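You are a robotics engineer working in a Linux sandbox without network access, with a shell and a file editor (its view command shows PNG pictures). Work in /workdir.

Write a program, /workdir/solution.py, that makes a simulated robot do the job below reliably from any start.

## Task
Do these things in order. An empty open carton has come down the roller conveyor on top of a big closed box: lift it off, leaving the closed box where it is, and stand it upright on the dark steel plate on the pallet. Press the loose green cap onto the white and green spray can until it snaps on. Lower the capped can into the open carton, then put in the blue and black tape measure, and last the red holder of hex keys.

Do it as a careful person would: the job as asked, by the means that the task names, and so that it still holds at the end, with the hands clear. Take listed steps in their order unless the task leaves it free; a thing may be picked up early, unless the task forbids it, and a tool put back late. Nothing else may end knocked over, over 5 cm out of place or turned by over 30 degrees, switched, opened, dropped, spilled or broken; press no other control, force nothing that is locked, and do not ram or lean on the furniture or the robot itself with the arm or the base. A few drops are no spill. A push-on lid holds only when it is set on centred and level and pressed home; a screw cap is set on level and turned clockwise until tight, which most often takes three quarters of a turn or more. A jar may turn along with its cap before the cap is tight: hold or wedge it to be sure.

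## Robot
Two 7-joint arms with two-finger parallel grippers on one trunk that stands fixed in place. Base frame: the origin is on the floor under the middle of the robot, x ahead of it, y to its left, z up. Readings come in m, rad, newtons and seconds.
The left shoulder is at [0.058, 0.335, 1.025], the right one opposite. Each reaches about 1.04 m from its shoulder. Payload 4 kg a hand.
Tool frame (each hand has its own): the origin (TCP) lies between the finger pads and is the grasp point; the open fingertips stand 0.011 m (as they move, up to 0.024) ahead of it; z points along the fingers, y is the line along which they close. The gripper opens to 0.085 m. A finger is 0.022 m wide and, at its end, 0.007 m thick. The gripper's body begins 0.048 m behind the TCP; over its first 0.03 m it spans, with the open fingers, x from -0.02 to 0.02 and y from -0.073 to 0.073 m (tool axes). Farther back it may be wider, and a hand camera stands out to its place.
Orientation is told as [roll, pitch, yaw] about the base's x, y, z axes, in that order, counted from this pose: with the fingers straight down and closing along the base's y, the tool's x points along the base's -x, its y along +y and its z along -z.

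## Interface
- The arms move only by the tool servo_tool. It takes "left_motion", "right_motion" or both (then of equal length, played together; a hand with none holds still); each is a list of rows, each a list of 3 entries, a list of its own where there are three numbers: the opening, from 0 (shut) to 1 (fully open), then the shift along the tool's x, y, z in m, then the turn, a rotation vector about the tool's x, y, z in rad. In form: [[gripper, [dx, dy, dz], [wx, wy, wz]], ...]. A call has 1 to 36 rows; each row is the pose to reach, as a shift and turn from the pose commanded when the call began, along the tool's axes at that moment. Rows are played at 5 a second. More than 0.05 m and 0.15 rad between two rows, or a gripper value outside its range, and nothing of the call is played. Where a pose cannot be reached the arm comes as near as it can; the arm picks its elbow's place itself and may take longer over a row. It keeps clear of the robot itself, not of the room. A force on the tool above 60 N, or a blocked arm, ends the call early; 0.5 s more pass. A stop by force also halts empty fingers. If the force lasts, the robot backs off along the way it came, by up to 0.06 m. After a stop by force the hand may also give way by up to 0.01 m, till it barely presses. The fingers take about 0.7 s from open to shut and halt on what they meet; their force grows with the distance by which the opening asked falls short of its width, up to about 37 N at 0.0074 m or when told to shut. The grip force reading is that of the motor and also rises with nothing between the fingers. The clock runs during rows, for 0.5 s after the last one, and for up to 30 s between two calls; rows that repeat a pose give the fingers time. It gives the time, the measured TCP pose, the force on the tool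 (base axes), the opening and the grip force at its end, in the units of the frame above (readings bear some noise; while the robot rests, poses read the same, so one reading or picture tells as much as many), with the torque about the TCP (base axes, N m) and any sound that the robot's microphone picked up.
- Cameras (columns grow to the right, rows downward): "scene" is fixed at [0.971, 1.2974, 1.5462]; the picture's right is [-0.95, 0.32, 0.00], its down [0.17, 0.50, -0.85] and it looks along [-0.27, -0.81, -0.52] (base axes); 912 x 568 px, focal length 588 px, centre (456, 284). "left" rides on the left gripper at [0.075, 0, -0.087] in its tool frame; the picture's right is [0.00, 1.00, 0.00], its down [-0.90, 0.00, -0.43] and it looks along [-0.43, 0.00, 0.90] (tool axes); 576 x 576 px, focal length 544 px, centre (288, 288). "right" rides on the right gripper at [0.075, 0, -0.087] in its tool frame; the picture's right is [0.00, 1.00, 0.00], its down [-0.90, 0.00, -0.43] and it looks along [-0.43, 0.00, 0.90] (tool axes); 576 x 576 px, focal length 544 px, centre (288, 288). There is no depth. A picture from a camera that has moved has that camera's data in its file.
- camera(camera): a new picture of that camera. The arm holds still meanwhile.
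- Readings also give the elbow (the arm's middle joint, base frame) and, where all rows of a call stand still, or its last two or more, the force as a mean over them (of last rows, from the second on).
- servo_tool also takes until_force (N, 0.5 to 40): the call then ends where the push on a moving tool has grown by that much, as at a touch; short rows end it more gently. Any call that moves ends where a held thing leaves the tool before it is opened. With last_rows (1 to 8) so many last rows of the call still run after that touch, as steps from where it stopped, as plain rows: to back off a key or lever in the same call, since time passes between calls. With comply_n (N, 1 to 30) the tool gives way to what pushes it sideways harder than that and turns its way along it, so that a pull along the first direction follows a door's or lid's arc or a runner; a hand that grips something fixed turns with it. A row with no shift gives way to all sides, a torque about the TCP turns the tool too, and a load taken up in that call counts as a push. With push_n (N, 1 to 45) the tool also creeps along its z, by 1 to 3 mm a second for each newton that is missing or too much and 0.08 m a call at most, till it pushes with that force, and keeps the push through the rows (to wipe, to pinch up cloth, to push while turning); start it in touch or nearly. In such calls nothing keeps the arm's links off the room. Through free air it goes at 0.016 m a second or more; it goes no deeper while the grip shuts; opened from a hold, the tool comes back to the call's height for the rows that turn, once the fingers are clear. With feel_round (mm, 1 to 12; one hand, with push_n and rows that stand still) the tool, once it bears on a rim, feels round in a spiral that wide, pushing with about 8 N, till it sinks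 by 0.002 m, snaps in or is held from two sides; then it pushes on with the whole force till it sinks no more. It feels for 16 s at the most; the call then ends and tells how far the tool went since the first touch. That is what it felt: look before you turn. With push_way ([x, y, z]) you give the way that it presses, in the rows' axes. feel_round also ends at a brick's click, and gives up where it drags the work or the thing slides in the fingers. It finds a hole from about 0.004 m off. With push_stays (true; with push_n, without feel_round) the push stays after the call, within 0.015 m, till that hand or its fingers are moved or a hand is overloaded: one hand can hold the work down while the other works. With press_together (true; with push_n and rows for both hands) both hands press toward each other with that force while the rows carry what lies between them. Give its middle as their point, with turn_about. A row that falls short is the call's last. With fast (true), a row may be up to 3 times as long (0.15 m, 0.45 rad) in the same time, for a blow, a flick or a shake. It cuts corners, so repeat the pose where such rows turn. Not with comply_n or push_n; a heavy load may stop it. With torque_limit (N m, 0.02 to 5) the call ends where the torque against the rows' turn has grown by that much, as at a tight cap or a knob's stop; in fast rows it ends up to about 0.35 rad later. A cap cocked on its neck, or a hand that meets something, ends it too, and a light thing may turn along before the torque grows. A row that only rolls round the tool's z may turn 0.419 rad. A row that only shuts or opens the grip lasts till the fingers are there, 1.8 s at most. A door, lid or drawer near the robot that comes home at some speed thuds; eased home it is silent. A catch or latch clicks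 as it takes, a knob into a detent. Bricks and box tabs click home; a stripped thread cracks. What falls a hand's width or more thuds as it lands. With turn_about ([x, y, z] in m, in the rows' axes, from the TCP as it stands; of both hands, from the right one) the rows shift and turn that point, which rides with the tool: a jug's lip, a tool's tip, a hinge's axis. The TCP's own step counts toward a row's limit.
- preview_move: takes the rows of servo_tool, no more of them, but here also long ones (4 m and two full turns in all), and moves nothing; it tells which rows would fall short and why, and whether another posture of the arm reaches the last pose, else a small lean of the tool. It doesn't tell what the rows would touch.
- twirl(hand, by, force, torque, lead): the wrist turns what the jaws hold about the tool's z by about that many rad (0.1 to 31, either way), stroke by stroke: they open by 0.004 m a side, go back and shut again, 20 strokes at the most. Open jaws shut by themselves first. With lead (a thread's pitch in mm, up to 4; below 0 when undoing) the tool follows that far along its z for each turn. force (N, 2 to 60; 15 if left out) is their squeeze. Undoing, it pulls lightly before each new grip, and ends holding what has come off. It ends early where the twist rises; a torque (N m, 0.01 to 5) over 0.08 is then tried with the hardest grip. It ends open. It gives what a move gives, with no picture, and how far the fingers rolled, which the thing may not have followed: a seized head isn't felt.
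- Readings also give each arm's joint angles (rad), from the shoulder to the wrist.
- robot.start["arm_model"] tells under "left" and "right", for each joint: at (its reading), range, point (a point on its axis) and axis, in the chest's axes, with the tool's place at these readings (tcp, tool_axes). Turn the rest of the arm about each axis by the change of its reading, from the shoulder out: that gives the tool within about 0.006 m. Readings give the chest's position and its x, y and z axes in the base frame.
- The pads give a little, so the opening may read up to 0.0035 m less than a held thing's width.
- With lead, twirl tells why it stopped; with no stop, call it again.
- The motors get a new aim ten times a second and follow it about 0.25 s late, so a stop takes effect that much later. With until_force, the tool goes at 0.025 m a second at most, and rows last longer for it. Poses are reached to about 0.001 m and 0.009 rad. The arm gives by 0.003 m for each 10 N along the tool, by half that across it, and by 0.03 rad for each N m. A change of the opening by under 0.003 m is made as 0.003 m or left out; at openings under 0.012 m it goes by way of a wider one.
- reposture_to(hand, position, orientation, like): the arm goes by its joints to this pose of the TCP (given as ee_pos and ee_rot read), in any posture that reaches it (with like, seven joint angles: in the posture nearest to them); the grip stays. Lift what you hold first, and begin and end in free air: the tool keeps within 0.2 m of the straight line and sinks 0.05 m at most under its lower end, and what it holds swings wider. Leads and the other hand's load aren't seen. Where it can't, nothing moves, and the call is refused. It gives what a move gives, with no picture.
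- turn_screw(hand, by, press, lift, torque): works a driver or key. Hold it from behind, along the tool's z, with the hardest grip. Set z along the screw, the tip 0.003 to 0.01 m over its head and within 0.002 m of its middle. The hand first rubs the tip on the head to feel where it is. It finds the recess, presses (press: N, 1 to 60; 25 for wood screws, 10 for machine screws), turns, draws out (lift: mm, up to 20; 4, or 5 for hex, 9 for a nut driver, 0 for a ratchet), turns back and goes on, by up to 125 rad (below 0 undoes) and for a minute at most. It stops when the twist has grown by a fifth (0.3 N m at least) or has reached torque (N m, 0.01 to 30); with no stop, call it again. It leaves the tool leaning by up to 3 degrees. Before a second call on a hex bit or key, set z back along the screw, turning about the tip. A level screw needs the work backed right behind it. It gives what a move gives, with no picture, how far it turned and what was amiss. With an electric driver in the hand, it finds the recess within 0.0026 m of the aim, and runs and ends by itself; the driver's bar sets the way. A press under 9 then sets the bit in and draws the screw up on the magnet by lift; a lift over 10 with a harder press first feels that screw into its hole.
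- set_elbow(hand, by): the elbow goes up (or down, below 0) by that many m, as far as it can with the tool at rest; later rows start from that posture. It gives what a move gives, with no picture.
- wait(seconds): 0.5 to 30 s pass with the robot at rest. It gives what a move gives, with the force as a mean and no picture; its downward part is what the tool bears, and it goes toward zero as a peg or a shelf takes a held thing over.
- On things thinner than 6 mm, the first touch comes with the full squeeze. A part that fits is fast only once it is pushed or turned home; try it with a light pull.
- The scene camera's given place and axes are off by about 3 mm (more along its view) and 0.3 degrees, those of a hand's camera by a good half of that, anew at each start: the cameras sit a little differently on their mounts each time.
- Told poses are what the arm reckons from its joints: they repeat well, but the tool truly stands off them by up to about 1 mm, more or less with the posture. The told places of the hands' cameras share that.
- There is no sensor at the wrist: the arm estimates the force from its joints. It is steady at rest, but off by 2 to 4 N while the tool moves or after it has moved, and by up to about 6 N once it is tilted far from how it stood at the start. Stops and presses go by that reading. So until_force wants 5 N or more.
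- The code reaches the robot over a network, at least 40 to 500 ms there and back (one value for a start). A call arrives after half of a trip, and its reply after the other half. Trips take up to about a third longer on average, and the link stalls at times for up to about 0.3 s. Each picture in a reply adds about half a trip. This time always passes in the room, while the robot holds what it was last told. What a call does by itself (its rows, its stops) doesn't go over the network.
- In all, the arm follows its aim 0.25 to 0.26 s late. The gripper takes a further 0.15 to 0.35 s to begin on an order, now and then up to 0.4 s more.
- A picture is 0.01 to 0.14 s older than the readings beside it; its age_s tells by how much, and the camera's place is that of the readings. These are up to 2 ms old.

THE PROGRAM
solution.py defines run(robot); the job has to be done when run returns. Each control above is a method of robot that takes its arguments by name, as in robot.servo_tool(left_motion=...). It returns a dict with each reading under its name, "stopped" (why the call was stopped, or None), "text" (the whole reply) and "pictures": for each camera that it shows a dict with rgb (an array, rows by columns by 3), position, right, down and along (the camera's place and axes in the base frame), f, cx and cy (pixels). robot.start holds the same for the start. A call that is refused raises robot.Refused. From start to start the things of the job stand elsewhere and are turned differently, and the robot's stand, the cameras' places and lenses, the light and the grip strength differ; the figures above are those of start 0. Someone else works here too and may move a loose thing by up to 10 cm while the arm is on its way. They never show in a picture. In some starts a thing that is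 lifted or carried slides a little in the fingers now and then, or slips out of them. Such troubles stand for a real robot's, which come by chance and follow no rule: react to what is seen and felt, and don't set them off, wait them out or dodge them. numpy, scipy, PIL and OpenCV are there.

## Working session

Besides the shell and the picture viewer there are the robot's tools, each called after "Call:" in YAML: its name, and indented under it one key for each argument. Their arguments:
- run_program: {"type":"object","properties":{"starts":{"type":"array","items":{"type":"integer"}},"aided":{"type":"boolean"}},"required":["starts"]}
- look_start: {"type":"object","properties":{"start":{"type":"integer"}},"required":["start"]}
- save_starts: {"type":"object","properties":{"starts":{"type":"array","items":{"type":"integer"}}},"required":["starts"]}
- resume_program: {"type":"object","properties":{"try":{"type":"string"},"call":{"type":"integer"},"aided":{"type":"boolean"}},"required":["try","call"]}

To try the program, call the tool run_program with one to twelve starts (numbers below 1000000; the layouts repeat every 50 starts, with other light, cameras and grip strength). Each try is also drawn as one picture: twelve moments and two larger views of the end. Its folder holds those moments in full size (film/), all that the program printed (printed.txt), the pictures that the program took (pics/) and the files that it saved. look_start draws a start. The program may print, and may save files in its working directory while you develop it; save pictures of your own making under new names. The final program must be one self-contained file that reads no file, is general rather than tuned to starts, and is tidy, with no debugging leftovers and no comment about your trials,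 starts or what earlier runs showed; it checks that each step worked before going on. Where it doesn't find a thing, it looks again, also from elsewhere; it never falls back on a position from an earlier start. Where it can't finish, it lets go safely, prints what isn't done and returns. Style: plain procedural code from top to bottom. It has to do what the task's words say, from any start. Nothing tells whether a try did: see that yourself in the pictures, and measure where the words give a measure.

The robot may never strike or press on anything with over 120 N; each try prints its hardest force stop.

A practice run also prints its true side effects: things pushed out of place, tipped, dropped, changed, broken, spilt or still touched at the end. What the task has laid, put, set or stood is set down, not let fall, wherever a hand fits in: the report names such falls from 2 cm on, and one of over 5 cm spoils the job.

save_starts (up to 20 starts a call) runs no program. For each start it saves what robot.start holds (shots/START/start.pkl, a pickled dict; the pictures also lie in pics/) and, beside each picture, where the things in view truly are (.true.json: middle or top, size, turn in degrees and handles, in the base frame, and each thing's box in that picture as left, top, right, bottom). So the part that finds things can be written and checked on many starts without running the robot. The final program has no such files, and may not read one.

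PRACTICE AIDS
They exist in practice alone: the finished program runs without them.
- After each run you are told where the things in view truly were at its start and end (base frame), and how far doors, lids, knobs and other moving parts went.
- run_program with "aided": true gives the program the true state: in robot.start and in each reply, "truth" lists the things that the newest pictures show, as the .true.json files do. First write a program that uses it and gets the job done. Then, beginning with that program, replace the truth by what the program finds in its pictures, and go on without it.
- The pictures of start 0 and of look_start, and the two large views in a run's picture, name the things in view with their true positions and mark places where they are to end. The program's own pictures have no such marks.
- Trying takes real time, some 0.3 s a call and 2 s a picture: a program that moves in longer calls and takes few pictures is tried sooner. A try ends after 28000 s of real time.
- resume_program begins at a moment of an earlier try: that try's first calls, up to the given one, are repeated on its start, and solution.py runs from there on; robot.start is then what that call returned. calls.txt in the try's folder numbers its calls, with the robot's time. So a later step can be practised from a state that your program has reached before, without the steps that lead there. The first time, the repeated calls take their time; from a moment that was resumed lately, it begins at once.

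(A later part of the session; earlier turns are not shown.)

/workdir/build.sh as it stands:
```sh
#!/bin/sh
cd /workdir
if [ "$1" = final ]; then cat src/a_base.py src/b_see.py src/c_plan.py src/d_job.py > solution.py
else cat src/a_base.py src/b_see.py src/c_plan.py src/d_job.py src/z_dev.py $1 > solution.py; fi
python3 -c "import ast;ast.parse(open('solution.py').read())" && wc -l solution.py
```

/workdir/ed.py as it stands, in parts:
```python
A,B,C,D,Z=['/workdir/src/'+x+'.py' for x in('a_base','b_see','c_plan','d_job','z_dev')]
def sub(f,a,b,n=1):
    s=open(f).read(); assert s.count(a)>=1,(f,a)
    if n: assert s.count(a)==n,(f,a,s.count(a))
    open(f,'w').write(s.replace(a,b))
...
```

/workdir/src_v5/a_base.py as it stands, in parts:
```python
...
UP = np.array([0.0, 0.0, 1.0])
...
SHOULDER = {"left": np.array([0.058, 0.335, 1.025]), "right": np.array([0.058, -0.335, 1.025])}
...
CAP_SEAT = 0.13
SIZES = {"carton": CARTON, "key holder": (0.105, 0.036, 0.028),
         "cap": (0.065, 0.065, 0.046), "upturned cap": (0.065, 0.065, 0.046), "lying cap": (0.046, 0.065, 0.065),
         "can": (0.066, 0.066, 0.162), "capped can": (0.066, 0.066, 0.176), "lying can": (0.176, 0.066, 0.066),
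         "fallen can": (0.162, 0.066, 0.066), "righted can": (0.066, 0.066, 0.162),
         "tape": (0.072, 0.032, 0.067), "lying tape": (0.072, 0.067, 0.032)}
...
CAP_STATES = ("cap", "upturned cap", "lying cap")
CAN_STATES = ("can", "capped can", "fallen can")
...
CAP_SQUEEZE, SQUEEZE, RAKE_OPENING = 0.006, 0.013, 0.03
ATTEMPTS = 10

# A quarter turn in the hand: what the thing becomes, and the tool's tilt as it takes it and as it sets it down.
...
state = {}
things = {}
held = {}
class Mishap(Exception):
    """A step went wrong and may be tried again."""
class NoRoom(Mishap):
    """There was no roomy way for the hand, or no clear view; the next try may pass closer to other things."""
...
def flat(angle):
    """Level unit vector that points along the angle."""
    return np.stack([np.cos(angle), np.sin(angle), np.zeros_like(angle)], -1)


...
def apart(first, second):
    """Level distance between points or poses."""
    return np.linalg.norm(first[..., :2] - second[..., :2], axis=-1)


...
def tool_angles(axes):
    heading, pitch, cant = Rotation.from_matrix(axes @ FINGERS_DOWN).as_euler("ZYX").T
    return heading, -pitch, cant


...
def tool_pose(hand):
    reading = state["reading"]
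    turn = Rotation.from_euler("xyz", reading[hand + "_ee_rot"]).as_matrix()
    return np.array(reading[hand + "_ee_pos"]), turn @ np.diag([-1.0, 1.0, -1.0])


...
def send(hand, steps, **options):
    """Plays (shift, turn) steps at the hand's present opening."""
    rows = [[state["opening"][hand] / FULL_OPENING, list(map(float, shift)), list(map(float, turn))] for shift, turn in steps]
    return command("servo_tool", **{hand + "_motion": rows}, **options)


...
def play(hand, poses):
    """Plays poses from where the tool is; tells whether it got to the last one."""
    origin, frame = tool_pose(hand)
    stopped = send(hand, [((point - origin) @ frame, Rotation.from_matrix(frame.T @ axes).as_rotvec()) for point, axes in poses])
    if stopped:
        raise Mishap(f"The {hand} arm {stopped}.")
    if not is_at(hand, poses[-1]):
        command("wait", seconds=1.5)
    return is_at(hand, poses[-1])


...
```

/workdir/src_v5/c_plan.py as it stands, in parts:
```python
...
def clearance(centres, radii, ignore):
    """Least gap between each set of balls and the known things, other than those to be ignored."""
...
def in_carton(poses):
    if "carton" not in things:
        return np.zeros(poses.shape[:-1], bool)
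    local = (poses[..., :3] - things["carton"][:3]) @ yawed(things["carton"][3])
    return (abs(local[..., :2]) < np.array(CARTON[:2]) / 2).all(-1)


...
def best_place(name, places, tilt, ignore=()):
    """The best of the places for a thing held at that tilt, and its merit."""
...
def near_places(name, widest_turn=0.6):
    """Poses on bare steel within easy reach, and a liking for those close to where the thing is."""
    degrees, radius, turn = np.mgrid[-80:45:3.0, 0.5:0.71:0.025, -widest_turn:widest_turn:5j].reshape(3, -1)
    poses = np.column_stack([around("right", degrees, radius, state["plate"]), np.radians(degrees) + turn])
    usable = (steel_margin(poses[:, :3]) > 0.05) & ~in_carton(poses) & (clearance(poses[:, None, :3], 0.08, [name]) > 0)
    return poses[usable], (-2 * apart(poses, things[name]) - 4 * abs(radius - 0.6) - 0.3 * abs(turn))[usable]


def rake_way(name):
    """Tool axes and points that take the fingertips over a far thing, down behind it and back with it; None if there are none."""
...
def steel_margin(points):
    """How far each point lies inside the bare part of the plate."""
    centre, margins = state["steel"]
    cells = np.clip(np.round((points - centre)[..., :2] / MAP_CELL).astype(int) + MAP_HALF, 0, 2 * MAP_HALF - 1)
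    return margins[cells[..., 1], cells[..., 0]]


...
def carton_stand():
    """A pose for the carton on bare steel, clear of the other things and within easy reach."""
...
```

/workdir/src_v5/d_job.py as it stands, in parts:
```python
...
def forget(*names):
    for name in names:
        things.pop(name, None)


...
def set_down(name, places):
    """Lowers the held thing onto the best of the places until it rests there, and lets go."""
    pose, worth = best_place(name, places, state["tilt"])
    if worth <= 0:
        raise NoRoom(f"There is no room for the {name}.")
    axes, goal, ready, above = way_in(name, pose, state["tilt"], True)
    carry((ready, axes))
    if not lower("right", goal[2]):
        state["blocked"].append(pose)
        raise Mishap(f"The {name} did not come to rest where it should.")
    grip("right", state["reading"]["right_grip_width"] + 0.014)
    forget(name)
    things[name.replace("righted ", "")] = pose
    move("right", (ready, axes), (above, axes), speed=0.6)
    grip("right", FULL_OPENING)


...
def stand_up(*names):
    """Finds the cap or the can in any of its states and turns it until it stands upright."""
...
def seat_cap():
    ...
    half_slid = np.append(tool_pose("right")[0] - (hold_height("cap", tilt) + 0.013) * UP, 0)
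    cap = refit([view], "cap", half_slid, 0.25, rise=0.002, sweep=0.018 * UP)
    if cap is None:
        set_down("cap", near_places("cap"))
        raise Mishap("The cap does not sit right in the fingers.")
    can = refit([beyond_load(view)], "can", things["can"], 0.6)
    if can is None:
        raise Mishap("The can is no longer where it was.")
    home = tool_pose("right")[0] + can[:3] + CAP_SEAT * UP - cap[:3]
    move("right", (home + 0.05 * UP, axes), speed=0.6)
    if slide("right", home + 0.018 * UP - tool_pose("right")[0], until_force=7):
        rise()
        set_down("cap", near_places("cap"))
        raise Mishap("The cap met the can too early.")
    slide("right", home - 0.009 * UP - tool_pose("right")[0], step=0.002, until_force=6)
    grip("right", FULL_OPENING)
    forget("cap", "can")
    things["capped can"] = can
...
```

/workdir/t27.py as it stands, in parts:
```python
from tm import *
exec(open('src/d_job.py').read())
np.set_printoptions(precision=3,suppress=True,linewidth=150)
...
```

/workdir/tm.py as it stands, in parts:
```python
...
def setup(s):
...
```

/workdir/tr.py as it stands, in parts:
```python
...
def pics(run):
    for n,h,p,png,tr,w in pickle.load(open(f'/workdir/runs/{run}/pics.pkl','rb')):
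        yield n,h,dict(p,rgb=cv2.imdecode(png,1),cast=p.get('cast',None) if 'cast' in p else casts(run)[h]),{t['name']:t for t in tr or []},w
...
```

```bash
cd /workdir && grep -B14 -A3 MISHAP runs/042_start89/log.txt | sed -e 's/  */ /g' | cut -c1-160; echo; grep -B12 -A3 "did not snap" runs/042_start95/log.txt | sed -e 's/  */ /g' | cut -c1-200; echo; grep -B6 -A40 MISHAP runs/042_start96/log.txt | sed -e 's/  */ /g' | cut -c1-160
```

```text
 246.6 detect lying tape 0.12 [ 0.346 -0.794 0.727 1.734] err [-4.5 -0.2 -6.8] yaw 54 tilt 1
 246.6 STEP pack key holder
 246.6 hold key holder [-0. 0. 0. 3.142] tilt 0 worth 0.68
 250.9 #110 servo r 1 [ 0.351 -0.787 1.248] w0.0705/0 F [0. 0. 0.] q [-1. 0.3 0.1 0.8 -0. 1.6 0. ] 
 254.2 #111 servo r 9 [ 0.46 -0.52 0.976] w0.0705/0 F [-2. 0. 1.] q [-0.6 0.4 -0.2 1.6 0.1 1.2 0.2] 
 254.2 #112 PIC right
 254.2 refit key holder 0.55 [ 0.461 -0.52 0.727 2.965] err [ 2. -2.5 -0.8] yaw -0 tilt 0
 256.4 #113 servo r 4 [ 0.461 -0.521 0.831] w0.0705/0 F [ 1. -0. 1.] q [-0.6 0.6 -0.2 1.8 0.2 0.7 0.1] 
 256.4 #114 PIC right
 256.4 refit key holder 0.59 [ 0.461 -0.52 0.727 2.966] err [ 2.4 -2.5 -0.8] yaw -0 tilt 0
 258.6 #115 servo r 1 [ 0.461 -0.52 0.83 ] w0.0705/0 F [ 1. -0. 2.] q [-0.6 0.6 -0.2 1.8 0.2 0.7 0.1] 
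 262.3 #116 servo r 15 [ 0.462 -0.52 0.757] w0.0705/0 F [0. 0. 0.] q [-0.5 0.7 -0.1 1.9 0.2 0.5 0.1] 
 263.9 #117 servo r 1 [ 0.461 -0.52 0.757] w0.0229/0 F [0. 0. 0.] q [-0.5 0.7 -0.1 1.9 0.2 0.5 0.1] 
 265.6 #118 servo r 1 [ 0.461 -0.52 0.757] w0.0699/0 F [ 0. -0. 0.] q [-0.5 0.7 -0.1 1.9 0.2 0.5 0.1] 
 265.6 MISHAP The fingers did not close well on the key holder.
 268.1 #119 servo r 8 [ 0.462 -0.52 0.978] w0.0699/0 F [-1. -1. 0.] q [-0.6 0.4 -0.2 1.6 0.1 1.2 0.2] 
 269.4 #120 servo r 1 [ 0.462 -0.52 0.977] w0.0848/0 F [-1. -1. 0.] q [-0.6 0.4 -0.2 1.6 0.1 1.2 0.2] 
 272.1 #121 repos r 0 [ 0.351 -0.787 1.248] w0.0848/0 F [ 2. 0. -1.] q [-1. 0.3 0.1 0.8 -0. 1.6 0. ] 

 160.4 hold capped can [0. 0. 0. 6.021] tilt 0 worth 1.00
 161.4 #66 servo r 1 [ 0.5 -0.516 0.978] w0.0853/0 F [ 2. -2. -2.] q [-0.6 0.5 -0.2 1.5 0.1 1.2 0. ] 
 161.4 #67 PIC right
 161.4 refit capped can 0.61 [ 0.504 -0.513 0.728 0. ] err [3.3 4.9 0.1] yaw -0 tilt 0
 163.2 #68 servo r 1 [ 0.504 -0.512 0.959] w0.0853/0 F [ 3. -1. -0.] q [-0.5 0.5 -0.2 1.5 0.1 1.2 0. ] 
 163.2 #69 PIC right
 163.2 refit capped can 0.61 [ 0.504 -0.513 0.728 0. ] err [3.1 4.7 0.1] yaw -0 tilt 0
 165.9 #70 servo r 1 [ 0.504 -0.513 0.959] w0.0304/0 F [ 3. -0. -1.] q [-0.5 0.5 -0.2 1.5 0.1 1.2 0. ] 
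 166.9 #71 servo r 1 [ 0.504 -0.514 0.946] w0.0304/0 F [ 1. -1. 0.] q [-0.5 0.5 -0.2 1.5 0.1 1.1 0. ] 
 171.6 #72 servo r 36 [ 0.504 -0.515 0.93 ] w0.0296/1 F [-1. 0. 2.] q [-0.5 0.5 -0.2 1.6 0.1 1.1 0. ] stopped in row 19 (right hand): the force on the tool changed by as much as was asked; the command
 174.6 #73 servo r 36 [ 0.504 -0.515 0.93 ] w0.0287/3 F [-0. -3. 5.] q [-0.5 0.5 -0.2 1.6 0.1 1.1 0. ] stopped in row 11 (right hand): the force on the tool changed by as much as was asked; the comman
 178.4 #74 servo r 36 [ 0.504 -0.516 0.929] w0.0287/0 F [1. 0. 5.] q [-0.5 0.5 -0.2 1.6 0.1 1.1 0. ] stopped in row 15 (right hand): the force on the tool changed by as much as was asked; the commande
 178.4 MISHAP The cap did not snap on.
 179.6 #75 servo r 2 [ 0.505 -0.516 0.976] w0.0287/0 F [ 2. -1. -2.] q [-0.5 0.5 -0.2 1.5 0.1 1.2 0. ] 
 181.6 #76 servo r 1 [ 0.505 -0.516 0.976] w0.0853/0 F [ 2. -1. -2.] q [-0.5 0.5 -0.2 1.5 0.1 1.2 0. ] 
 183.5 #77 repos r 0 [ 0.546 -0.53 1.166] w0.0853/0 F [ 1. -2. -2.] q [-0.4 0.3 -0. 1.1 -0. 1.5 0. ] 

 254.2 #114 servo r 1 [0.758 0.148 0.794] w0.0851/0 F [ 1. 0. -1.] q [ 1.2 1.4 0.8 1.1 0.5 0.1 -1.6] 
 257.8 #115 servo r 15 [0.822 0.153 0.756] w0.0851/0 F [-1. 0. -1.] q [ 1. 1.5 0.7 0.8 0.5 0.3 -1.5] 
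 260.1 #116 servo r 1 [0.821 0.154 0.756] w0.0360/30 F [-0. 0. 0.] q [ 1. 1.5 0.7 0.8 0.5 0.3 -1.5] 
 262.1 #117 servo r 7 [0.822 0.154 0.802] w0.0360/30 F [-1. 1. -1.] q [ 1. 1.4 0.7 0.8 0.5 0.3 -1.4] 
 264.3 #118 servo r 18 [ 0.718 -0.001 0.803] w0.0232/0 F [ 2. -1. 2.] q [ 1.2 1.4 1.2 1.8 0.4 -0.6 -1.5] stopped in row 7 (right hand): the held thing left the 
 265.9 #119 wait r 0 [ 0.718 -0.001 0.803] w0.0232/0 F [ 2. -0. 2.] q [ 1.2 1.4 1.2 1.8 0.4 -0.6 -1.5] 
 265.9 MISHAP The key holder slipped out of the right hand.
 268.6 #120 servo r 6 [ 0.717 -0.001 0.975] w0.0232/0 F [-1. 1. 1.] q [ 1.2 0.9 1.1 1.7 0.9 -0.4 -1.6] 
 271.1 #121 servo r 1 [ 0.718 -0.001 0.976] w0.0851/0 F [-1. 1. 1.] q [ 1.2 0.9 1.1 1.7 0.9 -0.3 -1.6] 
 278.5 #122 repos r 0 [ 0.619 -0.419 1.246] w0.0851/0 F [ 1. -0. 1.] q [-0.2 0.3 0. 0.9 -0. 1.4 0. ] 
 278.5 #123 PIC right
 278.5 detect carton 0.41 [ 0.655 -0.424 0.727 1.556] err [ 1.9 -0.1 -1. ] yaw 0 tilt 0
 281.7 #124 repos r 0 [ 0.667 -0.026 1.162] w0.0851/0 F [ 0. 1. -0.] q [ 0.5 0.5 -0. 0.9 0. 1.2 0. ] 
 281.7 #125 PIC right
 281.7 detect key holder 0.48 [0.779 0.055 0.727 0.699] err [ 1.7 4.5 -1. ] yaw 0 tilt 90
 284.3 #126 repos r 0 [0.737 0.032 0.992] w0.0851/0 F [ 3. 2. -0.] q [ 0.5 0.8 -0. 0.9 0. 0.9 -0. ] 
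 284.3 #127 PIC right
 284.3 detect key holder 0.41 [0.782 0.05 0.727 0.698] err [ 5.1 0.4 -1. ] yaw 0 tilt 90
 284.3 hold key holder [-0. -0. -0. 0.] tilt 30 worth 0.64
 287.4 #128 servo r 1 [0.737 0.032 0.991] w0.0704/0 F [ 2. 2. -1.] q [ 0.5 0.8 -0. 0.9 0. 0.9 0. ] 
 288.5 #129 servo r 2 [0.753 0.026 0.978] w0.0704/0 F [0. 0. 1.] q [ 0.4 0.9 -0.1 0.9 -0. 0.9 0.3] 
 288.5 #130 PIC right
 288.5 refit key holder 0.50 [0.777 0.054 0.727 0.697] err [ 0.3 4.2 -1. ] yaw -0 tilt 90
 290.4 #131 servo r 4 [0.75 0.031 0.822] w0.0704/0 F [-0. -0. 0.] q [ 0.4 1. -0.2 1.1 -0. 0.5 0.3] 
 290.4 #132 PIC right
 290.4 refit key holder 0.45 [0.779 0.056 0.727 0.702] err [ 1.5 5.6 -1. ] yaw 0 tilt 90
 291.9 #133 servo r 1 [0.75 0.031 0.821] w0.0704/0 F [-1. -0. -0.] q [ 0.4 1. -0.2 1.1 -0. 0.5 0.3] 
 295.8 #134 servo r 16 [0.778 0.056 0.755] w0.0704/0 F [-1. -2. -0.] q [ 0.4 1.2 -0.1 0.9 -0. 0.5 0.3] 
 297.4 #135 servo r 1 [0.778 0.056 0.756] w0.0280/18 F [-1. -2. 0.] q [ 0.4 1.2 -0.1 0.9 -0. 0.5 0.3] 
 299.0 #136 servo r 4 [0.779 0.056 0.801] w0.0280/18 F [ 0. -1. -2.] q [ 0.4 1.1 -0.1 0.9 -0. 0.6 0.3] 
 306.0 #137 servo r 30 [ 0.671 -0.5 0.972] w0.0280/17 F [-0. 0. -2.] q [ 0.3 0.9 0.8 1. -0.1 1.3 -1.3] 
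 313.8 #138 servo r 36 [ 0.67 -0.5 0.794] w0.0280/17 F [ 1. 2. -1.] q [ 0.3 1.1 0.8 1.2 -0.2 0.9 -1.4] 
 315.3 #139 servo r 4 [ 0.67 -0.5 0.775] w0.0280/18 F [ 1. 1. -1.] q [ 0.3 1.1 0.8 1.2 -0.2 0.9 -1.4] 
 317.3 #140 servo r 33 [ 0.669 -0.5 0.765] w0.0280/18 F [0. 1. 1.] q [ 0.3 1.2 0.8 1.2 -0.2 0.9 -1.4] stopped in row 7 (right hand): the force on the tool chang
 318.5 #141 servo r 1 [ 0.669 -0.5 0.765] w0.0424/0 F [-0. 2. -0.] q [ 0.3 1.2 0.8 1.2 -0.2 0.9 -1.4] 
 321.0 #142 servo r 9 [ 0.67 -0.499 0.973] w0.0424/0 F [-1. 0. 0.] q [ 0.3 0.9 0.8 1. -0.1 1.3 -1.3] 
 322.6 #143 servo r 1 [ 0.67 -0.499 0.973] w0.0851/0 F [-1. 0. 0.] q [ 0.3 0.9 0.8 1. -0.1 1.3 -1.3] 
 327.3 #144 repos r 0 [ 0.619 -0.419 1.246] w0.0851/0 F [0. 3. 0.] q [-0.1 0.3 0. 0.9 -0. 1.4 0. ] 
 327.3 #145 PIC right
 327.3 detect carton 0.40 [ 0.655 -0.424 0.727 1.557] err [ 2.2 -0.2 -1. ] yaw 0 tilt 0
 327.3 detect key holder 0.43 [ 0.67 -0.495 0.727 1.56 ] err [ 0.8 1. -7. ] yaw 0 tilt 90
```

```bash
cd /workdir && sed -e 's/  */ /g' runs/042_start95/log.txt | awk '$1>=125 && $1<=235' | grep -v -E "PIC" | cut -c1-130 | sed -e 's/q \[[^]]*\]//' | awk 'NR<=28 || NR>=38'
```

```text
 126.0 #49 repos r 0 [ 0.336 -0.798 1.248] w0.0853/0 F [ 2. -1. -2.]  
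 126.0 detect carton 0.47 [ 0.334 -0.812 0.728 1.38 ] err [-0.5 0.3 0.5] yaw 0 tilt 0
 126.0 STEP cap_can
 126.0 hold cap [0. 0. 0. 0.262] tilt 0 worth 1.00
 132.0 #51 servo r 16 [ 0.571 -0.259 0.98 ] w0.0853/0 F [ 0. -1. -1.]  
 132.0 refit cap 0.72 [ 0.57 -0.26 0.728 0. ] err [-2.6 1.8 0.5] yaw -0 tilt 0
 134.4 #53 servo r 4 [ 0.571 -0.26 0.833] w0.0853/0 F [ 0. -0. -2.]  
 134.4 refit cap 0.74 [ 0.57 -0.26 0.728 0. ] err [-3.4 1.6 0.1] yaw -0 tilt 0
 134.4 plate err 0.1
 137.0 #55 servo r 1 [ 0.569 -0.26 0.832] w0.0853/0 F [ 0. -1. -2.]  
 140.8 #56 servo r 15 [ 0.57 -0.261 0.756] w0.0853/0 F [ 1. -1. -2.]  
 143.1 #57 servo r 1 [ 0.571 -0.261 0.757] w0.0612/11 F [ 1. -0. -2.]  
 144.5 #58 servo r 3 [ 0.569 -0.26 0.802] w0.0612/12 F [ 2. -2. -2.]  
 148.2 #59 servo r 14 [ 0.459 -0.506 1.001] w0.0612/12 F [ 2. -1. -2.]  
 148.2 refit cap 0.74 [ 0.457 -0.505 0.968 0. ] err [-4.5 2.6 -2.7] yaw -0 tilt 0
 148.2 refit can 0.55 [ 0.5 -0.516 0.728 0. ] err [-1.1 1.7 0.1] yaw -0 tilt 0
 150.8 #61 servo r 3 [ 0.502 -0.517 0.94 ] w0.0612/12 F [ 2. -1. -2.]  
 153.7 #62 servo r 7 [ 0.501 -0.517 0.909] w0.0653/26 F [ 1. -1. -0.]  
 157.5 #63 servo r 14 [ 0.502 -0.517 0.887] w0.0653/25 F [ 1. -1. -0.]  stopped in row 14 (right h
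 158.8 #64 servo r 1 [ 0.503 -0.517 0.887] w0.0853/0 F [ 0. -1. -1.]  
 160.4 #65 servo r 3 [ 0.502 -0.517 0.978] w0.0853/0 F [ 2. -2. -1.]  
 160.4 hold capped can [0. 0. 0. 6.021] tilt 0 worth 1.00
 161.4 #66 servo r 1 [ 0.5 -0.516 0.978] w0.0853/0 F [ 2. -2. -2.]  
 161.4 refit capped can 0.61 [ 0.504 -0.513 0.728 0. ] err [3.3 4.9 0.1] yaw -0 tilt 0
 163.2 #68 servo r 1 [ 0.504 -0.512 0.959] w0.0853/0 F [ 3. -1. -0.]  
 163.2 refit capped can 0.61 [ 0.504 -0.513 0.728 0. ] err [3.1 4.7 0.1] yaw -0 tilt 0
 165.9 #70 servo r 1 [ 0.504 -0.513 0.959] w0.0304/0 F [ 3. -0. -1.]  
 166.9 #71 servo r 1 [ 0.504 -0.514 0.946] w0.0304/0 F [ 1. -1. 0.]  
 183.5 detect fallen can 0.11 [ 0.75 -0.568 0.728 3.139] err [ 2.478e+02 -4.990e+01 1.000e-01] yaw -14 tilt 0
 187.4 #79 repos r 0 [ 0.534 -0.525 1.144] w0.0853/0 F [ 2. -3. -1.]  
 187.4 detect can 0.11 [ 0.298 -0.37 0.728 0. ] err [-2.037e+02 1.480e+02 1.000e-01] yaw -0 tilt 0
 187.4 detect capped can 0.52 [ 0.507 -0.515 0.728 0. ] err [5.1 3.4 0.1] yaw -0 tilt 0
 187.4 hold capped can [0. 0. 0. 6.021] tilt 0 worth 1.00
 191.1 #81 servo r 4 [ 0.506 -0.514 0.978] w0.0853/0 F [ 2. -2. -1.]  
 191.1 refit capped can 0.66 [ 0.504 -0.515 0.728 0. ] err [2.5 3. 0.1] yaw -0 tilt 0
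 193.1 #83 servo r 1 [ 0.504 -0.516 0.958] w0.0853/0 F [ 2. 0. -2.]  
 193.1 refit capped can 0.65 [ 0.504 -0.515 0.728 0. ] err [1.9 2.9 0.1] yaw -0 tilt 0
 195.7 #85 servo r 1 [ 0.504 -0.515 0.959] w0.0299/0 F [ 2. -0. -2.]  
 196.8 #86 servo r 1 [ 0.504 -0.516 0.947] w0.0299/0 F [ 1. -0. -1.]  
 201.3 #87 servo r 36 [ 0.504 -0.516 0.929] w0.0299/1 F [ 1. -1. 1.]  stopped in row 19 (right hand
 204.4 #88 servo r 36 [ 0.504 -0.516 0.929] w0.0299/0 F [ 1. -2. 3.]  stopped in row 12 (right hand
 208.4 #89 servo r 36 [ 0.505 -0.516 0.927] w0.0299/1 F [ 2. -2. -0.]  snap stopped in row 16 (righ
 208.4 plate err -0.6
 208.4 STEP pack capped can lying can
 209.8 #90 servo r 2 [ 0.504 -0.515 0.977] w0.0299/0 F [ 1. -1. -2.]  
 211.5 #91 servo r 1 [ 0.504 -0.515 0.977] w0.0853/0 F [ 1. -1. -2.]  
 211.5 hold capped can [0. 0. 0. 6.021] tilt 0 worth 0.81
 214.1 #92 servo r 1 [ 0.504 -0.515 0.977] w0.0853/0 F [ 3. -1. -2.]  
 214.1 refit capped can 0.73 [ 0.5 -0.516 0.727 0. ] err [-2. 2.4 -0.6] yaw -0 tilt 0
 215.9 #94 servo r 1 [ 0.5 -0.516 0.959] w0.0853/0 F [ 3. -0. -1.]  
 215.9 refit capped can 0.72 [ 0.5 -0.516 0.727 0. ] err [-2.1 2.3 -0.6] yaw -0 tilt 0
 217.7 #96 servo r 1 [ 0.5 -0.515 0.958] w0.0853/0 F [ 3. -1. -1.]  
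 221.5 #97 servo r 15 [ 0.499 -0.516 0.883] w0.0853/0 F [ 3. -0. -1.]  
 223.1 #98 servo r 1 [ 0.5 -0.516 0.884] w0.0661/40 F [ 2. -1. -1.]  
 224.7 #99 servo r 3 [ 0.5 -0.516 0.928] w0.0531/0 F [ 2. -1. -1.]  stopped in row 3 (right hand): t
 226.6 #100 wait r 0 [ 0.5 -0.516 0.928] w0.0531/0 F [ 2. -1. -1.]  
 226.6 MISHAP The capped can slipped out of the right hand.
 227.8 #101 servo r 2 [ 0.5 -0.516 0.978] w0.0531/0 F [ 2. -2. -2.]  
 229.4 #102 servo r 1 [ 0.5 -0.516 0.978] w0.0853/0 F [ 2. -2. -2.]  
 232.1 #103 repos r 0 [ 0.334 -0.811 1.248] w0.0853/0 F [ 1. -2. -3.]  
 232.1 detect carton 0.49 [ 0.334 -0.812 0.727 1.381] err [-0.6 0.1 -0.6] yaw 0 tilt 0
```

```bash
cd /workdir && grep -c "did not snap" runs/0[234]*/printed.txt | grep -v ":0"; python3 - <<'E'
import re,glob,numpy as np
rows=[]
for f in sorted(glob.glob('runs/0[34]*/log.txt')):
    L=open(f).read().split('\n')
    cap=can=None; n=0; first=None; tilt=None
    for i,l in enumerate(L):
        m=re.search(r'hold cap .*tilt (\d+)',l)
        if m: tilt=int(m[1])
        m=re.search(r'refit (cap|can|capped can) (\S+) \[(.*?)\] err \[(.*?)\]',l)
        if m:
            e=np.array(m[4].split(),float); p=np.array(m[3].split(),float)
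            if m[1]=='cap' and p[2]>.85: cap=e; n=0; first=None
            if m[1]=='can': can=e
            if m[1]=='capped can' and first is None: first=e
        if cap is not None and re.search(r'servo r 36 .* w0.0[23]',l): n+=1
        if 'snap' in l and 'MISHAP' not in l and cap is not None and can is not None:
            rows.append((f.split('/')[1],tilt,np.round((cap-can)[:2],1),round(float(np.linalg.norm((cap-can)[:2])),1),n)); cap=None
import collections
print(len(rows),collections.Counter(r[4] for r in rows))
print(np.percentile([r[3] for r in rows],[10,50,90,100]))
for r in rows:
    if r[4]>=2 or r[3]>3.5: print(r)
E
```

```text
runs/024_start32/printed.txt:1
runs/042_start95/printed.txt:1
58 Counter({1: 56, 0: 1, 6: 1})
[0.84 1.45 2.7  3.8 ]
('033_start32', 0, array([ 3.6, -1.3]), 3.8, 1)
('042_start95', 0, array([-3.4,  0.9]), 3.5, 6)
```

```bash
cd /workdir && sed -n 1,40p tr.py; cat mkres.py; cat z_res.py | head -30
```

```text
import sys,time,glob,pickle
from lib import *
from mon import mon
exec(''.join(open('/workdir/src/'+f).read() for f in('a_base.py','b_see.py','c_plan.py','d_job.py')))
NM={'cap':'lid','lying cap':'lid','upturned cap':'lid','can':'chain lube can','capped can':'chain lube can','tape':'tape measure','key holder':'hex key set','lying can':'chain lube can','fallen can':'chain lube can','lying tape':'tape measure','carton':'open cardboard box'}
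import functools
@functools.lru_cache(None)
def casts(run):
    S=pickle.load(open('/workdir/shots/%d/start.pkl'%int(run.split('start')[1]),'rb')); return {h:colour_cast(S['pictures'][h]) for h in SHOULDER}
def pics(run):
    for n,h,p,png,tr,w in pickle.load(open(f'/workdir/runs/{run}/pics.pkl','rb')):
        yield n,h,dict(p,rgb=cv2.imdecode(png,1),cast=p.get('cast',None) if 'cast' in p else casts(run)[h]),{t['name']:t for t in tr or []},w
def pic(run,k): return next(x for x in pics(run) if x[0]==k)
def view(p,w): return study(p,p['cast'],4*w-.03)
def tp(T,n): t=T[NM[n]]; return np.array([*t['centre'][:2],t['foot_top_z'][0],np.radians(t['yaw'])])
def draw(v,n,pose,im=None,col=(0,255,255)):
    im=v['rgb'][:,:,::-1].copy() if im is None else im
    for o in LOOKS[n][0]:
        for p in silhouette(v,o,pose[None])[0][0]:
            if abs(p)<3000: cv2.circle(im,(int(p.real),int(p.imag)),2,col,-1)
    return im
def runs(pat): return [f.split('/')[-2] for f in sorted(glob.glob(f'/workdir/runs/{pat}/pics.pkl'))]
def sheet(ims,cols=4,size=384,out='/workdir/v/m.png'):
    ims=[cv2.resize(i,(size,size),interpolation=cv2.INTER_AREA) for i in ims]
    while len(ims)%cols: ims.append(ims[0]*0)
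    cv2.imwrite(out,np.vstack([np.hstack(ims[i:i+cols]) for i in range(0,len(ims),cols)]))
def show(run,ks,cols=4,size=384):
    sheet([cv2.putText(p['rgb'][:,:,::-1].copy(),str(n),(5,25),0,.8,(0,255,255),2) for n,h,p,T,w in pics(run) if n in ks],cols,size)
# mkres.py RUN pic# 'step args' -> z_st.py : resume harness with state rebuilt from the run's survey pictures and the truth at a picture
import sys,base64,zlib
from tr import *
run,k=sys.argv[1],int(sys.argv[2])
P=list(pics(run)); V=[view(p,w) for n,h,p,T,w in P[:4]]
T0={}; [T0.update(x[3]) for x in P[:4]]
pose,fit=max([detect(v,'cap',[.728],in_range) for v in V],key=lambda x:x[1])
steel=bare_steel(V,pose[:3]); T={}
for x in P:
    if x[0]<=k: T.update(x[3])
th={n:[*map(float,tp(T,n)[:2]),.728,float(tp(T,n)[3])] for n in sys.argv[3].split(',')}
open('z_st.py','w').write(f'''

import base64,zlib
def _resumed(robot):
    held.update(left=None,right=None)
    state.update({{"robot":robot,"reading":robot.start,"cap on":{'capped can' in th},"carton stands":True,"way back":{{}},"blocked":[],"plate":.728,"opening":{{'left':.06,'right':robot.start['right_grip_width']}},"cast":{{'left':np.zeros(3),'right':np.array({list(map(float,P[0][2]['cast']))},np.float32)}}}})
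    state['steel']=np.array({list(map(float,pose[:3]))}),np.frombuffer(zlib.decompress(base64.b64decode({base64.b64encode(zlib.compress(np.minimum(steel*500,255).astype(np.uint8).tobytes()))})),np.uint8).reshape(440,440)/500
    things.update({{n:np.array(p) for n,p in {th}.items()}})
    {sys.argv[5] if sys.argv[5:] else 'pass'}
    first=[1]
    def again(step,*a):
        if first: first.pop(); raise Mishap('resumed')
        step(*a)
    print({sys.argv[4]})
_run=_resumed
''')
state.update(plate=.728,steel=(pose[:3],steel)); things.update({n:np.array(p) for n,p in th.items()})
for n in th:
    if n!='carton' and not in_carton(things[n]):
        g,o=nearest_wall(things[n]); print(n,g,o)
        try: print(carton_retreat(o,[m for m in things if in_carton(things[m])]+[n]))
        except Exception as e: print(e)


# ---- resume harness: carton stands already; begin with the recovery of can and cap
_CARTON=[.69,-.6,.728,1.56]; PLATE_HEIGHTS=np.array([.728])
def _resumed(robot):
    global notice, carton_stand
    held.update(left=None,right=None)
    state.update({"robot":robot,"reading":robot.start,"cap on":False,"way back":{},"blocked":[],"least gap":.002,"retries":0,"opening":{'left':.06,'right':FULL_OPENING},"cast":{'left':np.zeros(3),'right':np.zeros(3)}})
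    state['cast']['right']=colour_cast(robot.camera(camera='right')['pictures']['right'])
    n,c=notice,carton_stand
    notice=lambda v,*k: True if k==('can',) else n(v,*k)
    carton_stand=lambda:None
    survey(); notice,carton_stand=n,c
    things['carton']=np.array(_CARTON); check_carton()
    first=[1]
    def recap():
        if first: first.pop(); raise Mishap('resumed')
        cap_can()
    print(attempt(recap) and attempt(pack,"capped can","lying can"))
_run=_resumed
```

```bash
cd /workdir && cat > t29.py <<'E'
import sys,pickle,glob,numpy as np
out=[]
for f in sorted(sum([glob.glob(f'runs/{a}/pics.pkl') for a in sys.argv[1:]],[])):
    seq=[]
    for n,h,p,png,tr,w in pickle.load(open(f,'rb')):
        T={t['name']:t for t in tr or []}
        if 'lid' in T and 'chain lube can' in T:
            d=np.array(T['lid']['centre'])-T['chain lube can']['centre']
            if np.hypot(*d[:2])<.015 and .06<d[2]<.09: seq.append((n,np.round(d*1000,1).tolist(),T['lid'].get('tilt')))
    if seq: print(f.split('/')[1],seq[0], seq[2:7] if 'start95' in f else '')
E
python3 t29.py '039*' '042*' '033_start32'
```

```text
033_start32 (118, [0.0, 0.0, 73.0], 0) 
039_start62 (63, [1.0, 0.0, 73.0], 0) 
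039_start73 (63, [0.0, -1.0, 73.0], 0) 
039_start74 (63, [0.0, 0.0, 73.0], 0) 
039_start75 (61, [0.0, 0.0, 73.0], 0) 
039_start76 (63, [0.0, 0.0, 73.0], 0) 
039_start77 (64, [0.0, 0.0, 73.0], 0) 
039_start78 (63, [0.0, 0.0, 73.0], 0) 
039_start79 (62, [0.0, 0.0, 73.0], 0) 
039_start80 (63, [1.0, 0.0, 73.0], 0) 
039_start81 (62, [0.0, 0.0, 73.0], 0) 
039_start82 (64, [0.0, 0.0, 73.0], 0) 
039_start83 (63, [0.0, 0.0, 73.0], 0) 
042_start85 (84, [1.0, 0.0, 73.0], 0) 
042_start86 (66, [0.0, 0.0, 73.0], 0) 
042_start87 (66, [0.0, 0.0, 73.0], 0) 
042_start88 (65, [0.0, 0.0, 73.0], 0) 
042_start89 (67, [0.0, 0.0, 73.0], 0) 
042_start91 (66, [0.0, 0.0, 73.0], 0) 
042_start92 (67, [0.0, 0.0, 73.0], 0) 
042_start93 (70, [0.0, 0.0, 73.0], 0) 
042_start94 (67, [0.0, 0.0, 73.0], 0) 
042_start95 (67, [6.0, 2.0, 73.0], 6) [(78, [6.0, 1.0, 73.0], 5), (80, [6.0, 1.0, 73.0], 5), (82, [6.0, 1.0, 73.0], 5), (84, [6.0, 1.0, 73.0], 5), (93, [0.0, 0.0, 72.0], 0)]
042_start96 (67, [0.0, 0.0, 73.0], 0) 
```

```bash
cd /workdir && cat > z_fr.py <<'E'


def _resumed(robot):
    held.update(left=None,right=None)
    state.update({"robot":robot,"reading":robot.start,"cap on":False,"opening":{'left':.06,'right':.03},"cast":{'left':np.zeros(3),'right':np.zeros(3)}})
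    def tr():
        T={t['name']:t for t in robot.camera(camera='right')['truth']}
        print(T['lid']['centre'],T['lid'].get('tilt'),T['chain lube can']['centre'],T['chain lube can'].get('tilt'))
    tr()
    send('right',[(np.zeros(3),np.zeros(3))],push_n=25,feel_round=6,push_way=list(map(float,-UP@tool_pose('right')[1])))
    print(state['reading']['text'][:300],state['reading'].get('heard'),state['reading']['stopped'],tool_pose('right')[0],state['reading']['right_contact_force'])
    tr()
_run=_resumed
E
./build.sh z_fr.py; sed -n 70,74p runs/042_start95/calls.txt | cut -c1-100
```

```text
1376 solution.py
70 165.9 s servo_tool
71 166.9 s servo_tool
72 171.6 s servo_tool
73 174.6 s servo_tool
74 178.4 s servo_tool
```

Call:
resume_program:
  try: "runs/042_start95"
  call: 72
  aided: true

```text
start 95: the program ran to its end; ended at 190 s after 3 calls; force stops 0; side effects: lube/cap is still touched; picture: runs/043_start95/film.png
truly, at the start (base frame, m): open cardboard box middle [0.922, 0.478, 0.93], turned -135.0 degrees; steel plate top [0.63, -0.912, 0.728], turned -135.0 degrees; chain lube can middle [0.501, -0.518, 0.809], turned -166.0 degrees; tape measure middle [0.711, -0.354, 0.761], turned 37.0 degrees; hex key set middle [0.757, -0.549, 0.742], turned 0.0 degrees; cardboard box middle [0.926, 0.477, 0.695], turned -135.0 degrees
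truly, at the end (base frame, m): open cardboard box middle [0.335, -0.812, 0.818], turned 79.0 degrees; steel plate top [0.63, -0.912, 0.728], turned -135.0 degrees; chain lube can middle [0.504, -0.516, 0.81], turned -166.0 degrees; tape measure middle [0.711, -0.354, 0.761], turned 37.0 degrees; hex key set middle [0.757, -0.549, 0.742], turned 0.0 degrees; cardboard box middle [0.926, 0.477, 0.695], turned -135.0 degrees; lid middle [0.505, -0.514, 0.883], turned -153.0 degrees
[0.509, -0.513, 0.882] 6 [0.503, -0.517, 0.809] 1
time: 189.2
left_ee_pos: [0.3828, 0.6606, 1.1997]
left_ee_rot: [0.0, 0.099, -2.358]
left_contact_force: [-2.0, -0.8, -0.3]
left_mean force: [-2.02, -0.91, -0.28]
left_torque: [0.1, -0.24, -0.25]
left_grip_width: 0.06
left_finger_force: 0.0
left_joint angles: [-0.771, 0.307, 0.047, 1.0, -0.017, 1.735 None None [ 0.5003 -0.5118  0.9287] [-0.6, -5.5, 6.8]
[0.505, -0.514, 0.883] 1 [0.504, -0.516, 0.81] 2
```

```bash
cd /workdir && cat > t30.py <<'E'
import re,glob,numpy as np,pickle
rows=[]
for f in sorted(glob.glob('runs/0[34]*/log.txt')):
    L=open(f).read().split('\n'); P=None
    cap=None; tilt=None
    for i,l in enumerate(L):
        m=re.search(r'hold cap .*tilt (\d+)',l)
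        if m: tilt=int(m[1])
        m=re.search(r'#(\d+) PIC',l)
        if m: k=int(m[1])
        m=re.search(r'refit (cap|can) (\S+) \[(.*?)\] err \[(.*?)\]',l)
        if m:
            e=np.array(m[4].split(),float); p=np.array(m[3].split(),float)
            if m[1]=='cap' and p[2]>.85: cap=e
            elif m[1]=='can' and cap is not None:
                P=P or {x[0]:x for x in pickle.load(open(f.replace('log.txt','pics.pkl'),'rb'))}
                r=np.array(P[k][2]['right']); fw=np.cross([0,0,1],r); w=P[k][5]
                rows.append((f.split('/')[1],tilt,w*1000,cap@fw,e@fw,(cap-e)@fw,(cap-e)@r,cap[2],e[2])); cap=None
A=np.array([r[1:] for r in rows]); np.set_printoptions(precision=1,suppress=True,linewidth=150)
print(len(A)); print('tilt w capx canx dx dy capz canz')
for t in np.unique(A[:,0]): print(t,(A[:,0]==t).sum(),A[A[:,0]==t].mean(0)[1:],A[A[:,0]==t].std(0)[1:])
B=A[A[:,0]==0]; print(np.round(np.corrcoef(B[:,1:].T),2)[3:5])
for r in rows:
    if np.hypot(r[5],r[6])>2.5: print(r[0],np.array(r[1:]))
E
python3 t30.py; tail -c 400 runs/043_start95/log.txt
```

```text
67
tilt w capx canx dx dy capz canz
0.0 53 [62.3 -2.1  0.5 -2.5  0.5  3.3 -0.4] [1.1 3.1 1.4 3.2 0.6 9.9 1.9]
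8.0 8 [61.9 -1.1  0.2 -1.3  0.2 -5.2 -1.6] [0.4 1.  1.2 0.3 0.4 2.5 2.3]
15.0 6 [62.1  0.2  0.8 -0.6  0.1 -5.2 -1.9] [0.5 0.8 1.3 1.8 0.8 2.8 2. ]
[[-0.8  0.9 -0.3  1.  -0.  -0.8 -0.2]
 [ 0.  -0.1 -0.2 -0.   1.   0.1  0.1]]
033_start32 [ 0.  61.6  1.2 -1.9  3.1  2.2  7.5 -2.7]
034_start23 [ 0.  62.3 -3.1 -0.4 -2.6  0.5 -2.8 -2.6]
034_start36 [ 0.  62.   2.4  4.6 -2.1  1.4 -1.4  0.8]
034_start39 [ 0.  61.6  2.3 -0.2  2.5  0.8  7.4 -0.6]
036_start57 [  0.   61.2  -9.2   1.3 -10.5   0.9  21.4   0.2]
036_start57 [ 0.  64.7 -8.4  1.  -9.4  1.  24.3  0.2]
036_start57 [  0.   64.7  -9.6   0.9 -10.5   1.2  22.2   0.2]
036_start57 [ 0.  64.7 -8.5  0.9 -9.4  0.4 24.6  0.2]
036_start57 [ 0.  64.7 -8.1  0.7 -8.8  0.8 24.5  0.2]
036_start57 [  0.   64.7  -9.2   0.8 -10.    0.5  21.3   0.2]
036_start57 [ 0.  64.7 -7.5  1.4 -8.9  0.1 25.6  0.2]
036_start57 [ 0.  64.7 -6.   1.1 -7.1  0.1 27.7  0.2]
036_start57 [ 0.  64.7 -6.7  1.7 -8.3  0.2 27.7  0.2]
037_start57 [ 0.  61.2 -1.2  1.4 -2.7  0.1 -3.   0.6]
039_start74 [ 0.  61.6 -3.3 -1.3 -2.   2.1 -2.3 -0.7]
039_start83 [15.  62.   1.6 -1.8  3.5 -0.6 -4.8 -1.2]
042_start88 [ 0.  62.4 -0.3  2.5 -2.8  0.3 -3.3 -1.5]
042_start94 [ 0.  62.1 -3.3 -0.6 -2.7  0.1 -3.4 -0.6]
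042_start95 [ 0.  61.2 -5.  -1.5 -3.5  0.  -2.7  0.1]
 171.6 #1 PIC right
 189.2 #2 servo r 1 [ 0.5   -0.512  0.929] w0.0307/3 F [-1. -6.  7.] q [-0.5  0.5 -0.2  1.6  0.1  1.1  0. ]  
 189.2 #3 PIC right
```

```bash
cd /workdir && python3 - <<'E'
exec(open('t30.py').read().split("A=np.array")[0])
np.set_printoptions(precision=2,suppress=True,linewidth=150)
R=[r for r in rows if r[0]!='036_start57' and r[7]<5]
A=np.array([r[1:] for r in R]); print(len(A))
for t in np.unique(A[:,0]): print(t,(A[:,0]==t).sum(),A[A[:,0]==t].mean(0)[1:],A[A[:,0]==t].std(0)[1:])
B=A[A[:,0]==0]; print(np.round(np.corrcoef(B[:,1:].T),2)[3:5]); print(np.sort(B[:,4]))
for r in rows:
    if r[7]>5 and r[0]!='036_start57': print(r[0],np.array(r[1:]))
E
```

```text
56
0.0 42 [61.94 -0.94  0.41 -1.35  0.41 -1.46 -0.52] [0.36 1.49 1.43 0.82 0.59 2.25 2.12]
8.0 8 [61.94 -1.12  0.19 -1.31  0.21 -5.25 -1.6 ] [0.37 0.98 1.18 0.33 0.41 2.48 2.26]
15.0 6 [62.13  0.2   0.77 -0.57  0.07 -5.23 -1.9 ] [0.51 0.82 1.25 1.82 0.75 2.78 1.98]
[[ 0.21  0.34 -0.22  1.   -0.09  0.3  -0.12]
 [-0.   -0.16 -0.12 -0.09  1.    0.14  0.14]]
[-3.52 -2.8  -2.67 -2.67 -2.62 -2.11 -2.07 -2.02 -2.02 -2.   -1.96 -1.82 -1.77 -1.66 -1.6  -1.41 -1.4  -1.33 -1.31 -1.3  -1.3  -1.27 -1.23 -1.22
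 -1.18 -1.15 -1.15 -1.06 -1.04 -0.93 -0.9  -0.9  -0.9  -0.8  -0.57 -0.53 -0.5  -0.45 -0.42 -0.01  0.04  0.69]
033_start32 [ 0.   61.6   1.18 -1.95  3.13  2.2   7.5  -2.7 ]
034_start39 [ 0.   61.6   2.3  -0.2   2.5   0.78  7.4  -0.6 ]
```

```bash
cd /workdir && cat tm.py; cat ed.py
```

```text
import sys,time
from lib import *
exec(''.join(open('src/'+f).read() for f in('a_base.py','b_see.py','c_plan.py')))
NM={'cap':'lid','can':'chain lube can','tape':'tape measure','key holder':'hex key set','lying can':'chain lube can','lying tape':'tape measure','carton':'open cardboard box'}
def setup(s):
    T=truth(s);R,o=room(s); things.clear(); state['plate']=.728; state['retries']=0; state['least gap']=.002; state['blocked']=[]
    things['cap']=np.array([*(R@[-.035,-.145,0]+o)[:2],.728,0])
    for n in('can','tape','key holder'): things[n]=np.array([*T[NM[n]]['centre'][:2],.728,np.radians(T[NM[n]]['yaw'])])
    rows,cols=np.mgrid[-MAP_HALF:MAP_HALF,-MAP_HALF:MAP_HALF]*MAP_CELL; c=things['cap'][:3].copy()
    P=c+np.dstack([cols,rows,0*rows]); Q=(P-o)@R; d=P-SHOULDER['right']; r=np.hypot(d[...,0],d[...,1]); az=np.degrees(np.arctan2(d[...,1],d[...,0]))
    m=(Q[...,0]>-.115)&(Q[...,1]<-.07)&(Q[...,1]>-1.05)&(r>.33)&(r<1)&(az>-88)
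    for p in things.values(): m&=apart(P,p)>.06
    state['steel']=(c,cv2.distanceTransform(m.astype(np.uint8),cv2.DIST_L2,5)*MAP_CELL); return R,o
TT=[0,8,15,22,30,38,45]
if __name__=='__main__':
  for s in (map(int,sys.argv[1:]) if sys.argv[1:] else range(50)):
    R,o=setup(s); t0=time.time()
    things['carton']=carton_stand(); m=things['carton'][:3]; h=things['carton'][3]
    out='%2d r%.2f h%4.0f|'%(s,apart(m,SHOULDER['right']),np.degrees(wrap(h-bearing('right',m))))
    h,t,w=best_hold('cap',cap_seats(),TT,ignore=['can']); out+='cap t%2.0f %.1f|'%(np.degrees(t),w)
    W_=[w]; things['capped can']=things.pop('can'); del things['cap']
    for n in('capped can','tape','key holder'):
        h,t,w=best_hold(n,carton_places(n),TT)
        if w<=0 or w<.25 and apart(things[n],SHOULDER['right'])>.68:
            h,t,w=best_hold(n,near_places(n),FAR_TILTS,SKEWS); p,w2=best_place(n,near_places(n),t); out+='FETCH t%.0f s%.0f %.1f r%.2f '%(np.degrees(t),np.degrees(wrap(2*h[3]))/2,w,apart(p,SHOULDER['right'])); things[n]=p; W_.append(w)
            h,t,w=best_hold(n,carton_places(n),TT)
        p,w2=best_place(n,carton_places(n),t); things[n]=p; W_.append(w)
        l=(p[:3]-things['carton'][:3])@yawed(things['carton'][3])
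        out+='%s t%2.0f %.1f (%3.0f %2.0f)|'%(n[:3],np.degrees(t),w,l[0]*100,l[1]*100)
    if min(W_)<.5 or sys.argv[1:]: print(out)
  print(time.time()-t0)
A,B,C,D,Z=['/workdir/src/'+x+'.py' for x in('a_base','b_see','c_plan','d_job','z_dev')]
def sub(f,a,b,n=1):
    s=open(f).read(); assert s.count(a)>=1,(f,a)
    if n: assert s.count(a)==n,(f,a,s.count(a))
    open(f,'w').write(s.replace(a,b))
def func(f,name,new):
    import re
    s=open(f).read(); a=s.index('\ndef %s('%name)+1; m=re.search(r'\n\n\n(?=\S)',s[a:]); b=a+m.start()+1 if m else len(s)
    open(f,'w').write(s[:a]+new.lstrip('\n')+s[b:] if new else s[:a]+s[b+2:])
```

```bash
cd /workdir && python3 - <<'E'
from ed import *
sub(A,'''    if stopped:
        raise Mishap(f"The {hand} arm {stopped}.")''','''    if stopped and (held[hand] or "left the tool" not in stopped):
        raise Mishap(f"The {hand} arm {stopped}.")''')
sub(D,'''    home = tool_pose("right")[0] + can[:3] + CAP_SEAT * UP - cap[:3]
''','''    home = tool_pose("right")[0] + can[:3] + CAP_SEAT * UP - cap[:3] - SQUEEZED_CAP_SHIFT * flat(tool_angles(axes)[0])
''')
sub(A,'''ATTEMPTS = 10
''','''SQUEEZED_CAP_SHIFT = 0.0013  # The squeezed cap is narrower, so it looks this much farther from the camera than it is.
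ATTEMPTS = 10
''')
E
cat > tm2.py <<'E'
import sys,collections
exec(open('tm.py').read().split("TT=[")[0]); exec(open('src/d_job.py').read())
def take(name,hold,tilt): held['right'],state['tilt']=name,tilt; state['n']+=1
def set_down(name,places):
    pose,worth=best_place(name,places,state['tilt'])
    if worth<=0: raise NoRoom('no room for '+name)
    forget(name); things[name.replace('righted ','')]=pose; held['right']=None
def find(*names): return next(n for n in names if n in things)
def rake(name):
    way=rake_way(name) if apart(things[name],SHOULDER['right'])>.72 else None
    if way: things[name][:3]+=(way[3]-way[2])*.7
    return way is not None
def make_room(*a): pass
rng=np.random.default_rng(1); C=collections.Counter()
for s in map(int,sys.argv[1:]):
    setup(s); things['carton']=carton_stand(); T0={k:v.copy() for k,v in things.items()}
    for name in ('upturned cap','lying cap','fallen can')*4:
        things.clear(); things.update({k:v.copy() for k,v in T0.items()}); held.update(right=None,left=None); state['least gap']=.002; state['n']=0
        a,b=things['cap'],things['can']
        if name=='fallen can': a,b=things.pop('can'),things['carton']; del things['cap']
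        else: del things['cap']
        for _ in range(300):
            p=a+(b-a)*rng.uniform(0,.8)+[*rng.normal(0,.05,2),0,0]; p[3]=rng.uniform(-3,3)
            if clearance(p[None,None,:3],SIZES[name][0]/2,[])[0]>0.003 and steel_margin(p[:3])>.01 and not in_carton(p): break
        things[name]=p; r='?'
        for i in range(6):
            try:
                if held['right']: set_down(held['right'],near_places(held['right']))
                stand_up(*(CAN_STATES if 'can' in name else CAP_STATES)); r='ok'; break
            except Mishap as m: r=str(m); state['least gap']=max(state['least gap']-.002,-.006)
        C[name,r]+=1
        if r!='ok': print(s,name,np.round(p,2),r,state['n'],'gap %.3f'%clearance(p[None,None,:3],.033,[name,'lying cap'])[0])
print(C)
E
python3 tm2.py 40 34 32 4 28 2 0 15 | tail -40
```

```text
40 upturned cap [0.76 0.19 0.73 2.69] no room for lying cap 1 gap 0.021
40 lying cap [ 0.64  0.11  0.73 -0.54] no room for cap 1 gap -0.033
40 upturned cap [0.74 0.22 0.73 2.88] no room for lying cap 1 gap 0.018
40 lying cap [ 0.69  0.13  0.73 -1.34] no room for cap 2 gap 0.075
40 fallen can [ 0.84  0.02  0.73 -0.62] The fallen can is out of reach. 0 gap 0.078
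40 upturned cap [0.74 0.09 0.73 0.92] no room for lying cap 1 gap 0.033
40 lying cap [0.67 0.15 0.73 1.86] no room for cap 2 gap 0.108
40 upturned cap [ 0.73  0.13  0.73 -1.61] no room for lying cap 1 gap 0.044
40 lying cap [0.78 0.04 0.73 0.75] no room for cap 1 gap -0.033
34 fallen can [ 0.93 -0.2   0.73 -2.18] The fallen can is out of reach. 0 gap 0.054
34 fallen can [ 0.94 -0.32  0.73 -1.76] The fallen can is out of reach. 0 gap 0.053
4 lying cap [ 0.68 -0.08  0.73  0.38] The lying cap is out of reach. 0 gap 0.012
0 fallen can [ 0.37 -0.6   0.73 -1.27] The fallen can is out of reach. 0 gap -0.033
0 fallen can [ 0.42 -0.58  0.73  1.87] The fallen can is out of reach. 0 gap -0.033
0 fallen can [ 0.37 -0.69  0.73 -1.76] The can does not stand upright. 18 gap 0.015
15 upturned cap [ 0.61  0.05  0.73 -1.99] no room for lying cap 1 gap 0.145
15 lying cap [ 0.62 -0.05  0.73 -0.45] no room for cap 1 gap -0.033
15 upturned cap [ 0.6  -0.09  0.73  2.16] no room for lying cap 2 gap 0.020
15 lying cap [ 0.57 -0.09  0.73  1.18] no room for cap 2 gap -0.002
15 upturned cap [ 0.57  0.02  0.73 -0.04] no room for lying cap 1 gap 0.113
15 lying cap [ 0.6   0.02  0.73 -0.57] no room for cap 1 gap -0.033
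15 upturned cap [ 0.55  0.04  0.73 -1.83] no room for lying cap 1 gap 0.130
15 lying cap [ 0.54 -0.03  0.73  2.5 ] no room for cap 1 gap -0.033
Counter({('fallen can', 'ok'): 26, ('upturned cap', 'ok'): 24, ('lying cap', 'ok'): 23, ('upturned cap', 'no room for lying cap'): 8, ('lying cap', 'no room for cap'): 8, ('fallen can', 'The fallen can is out of reach.'): 5, ('lying cap', 'The lying cap is out of reach.'): 1, ('fallen can', 'The can does not stand upright.'): 1})
```

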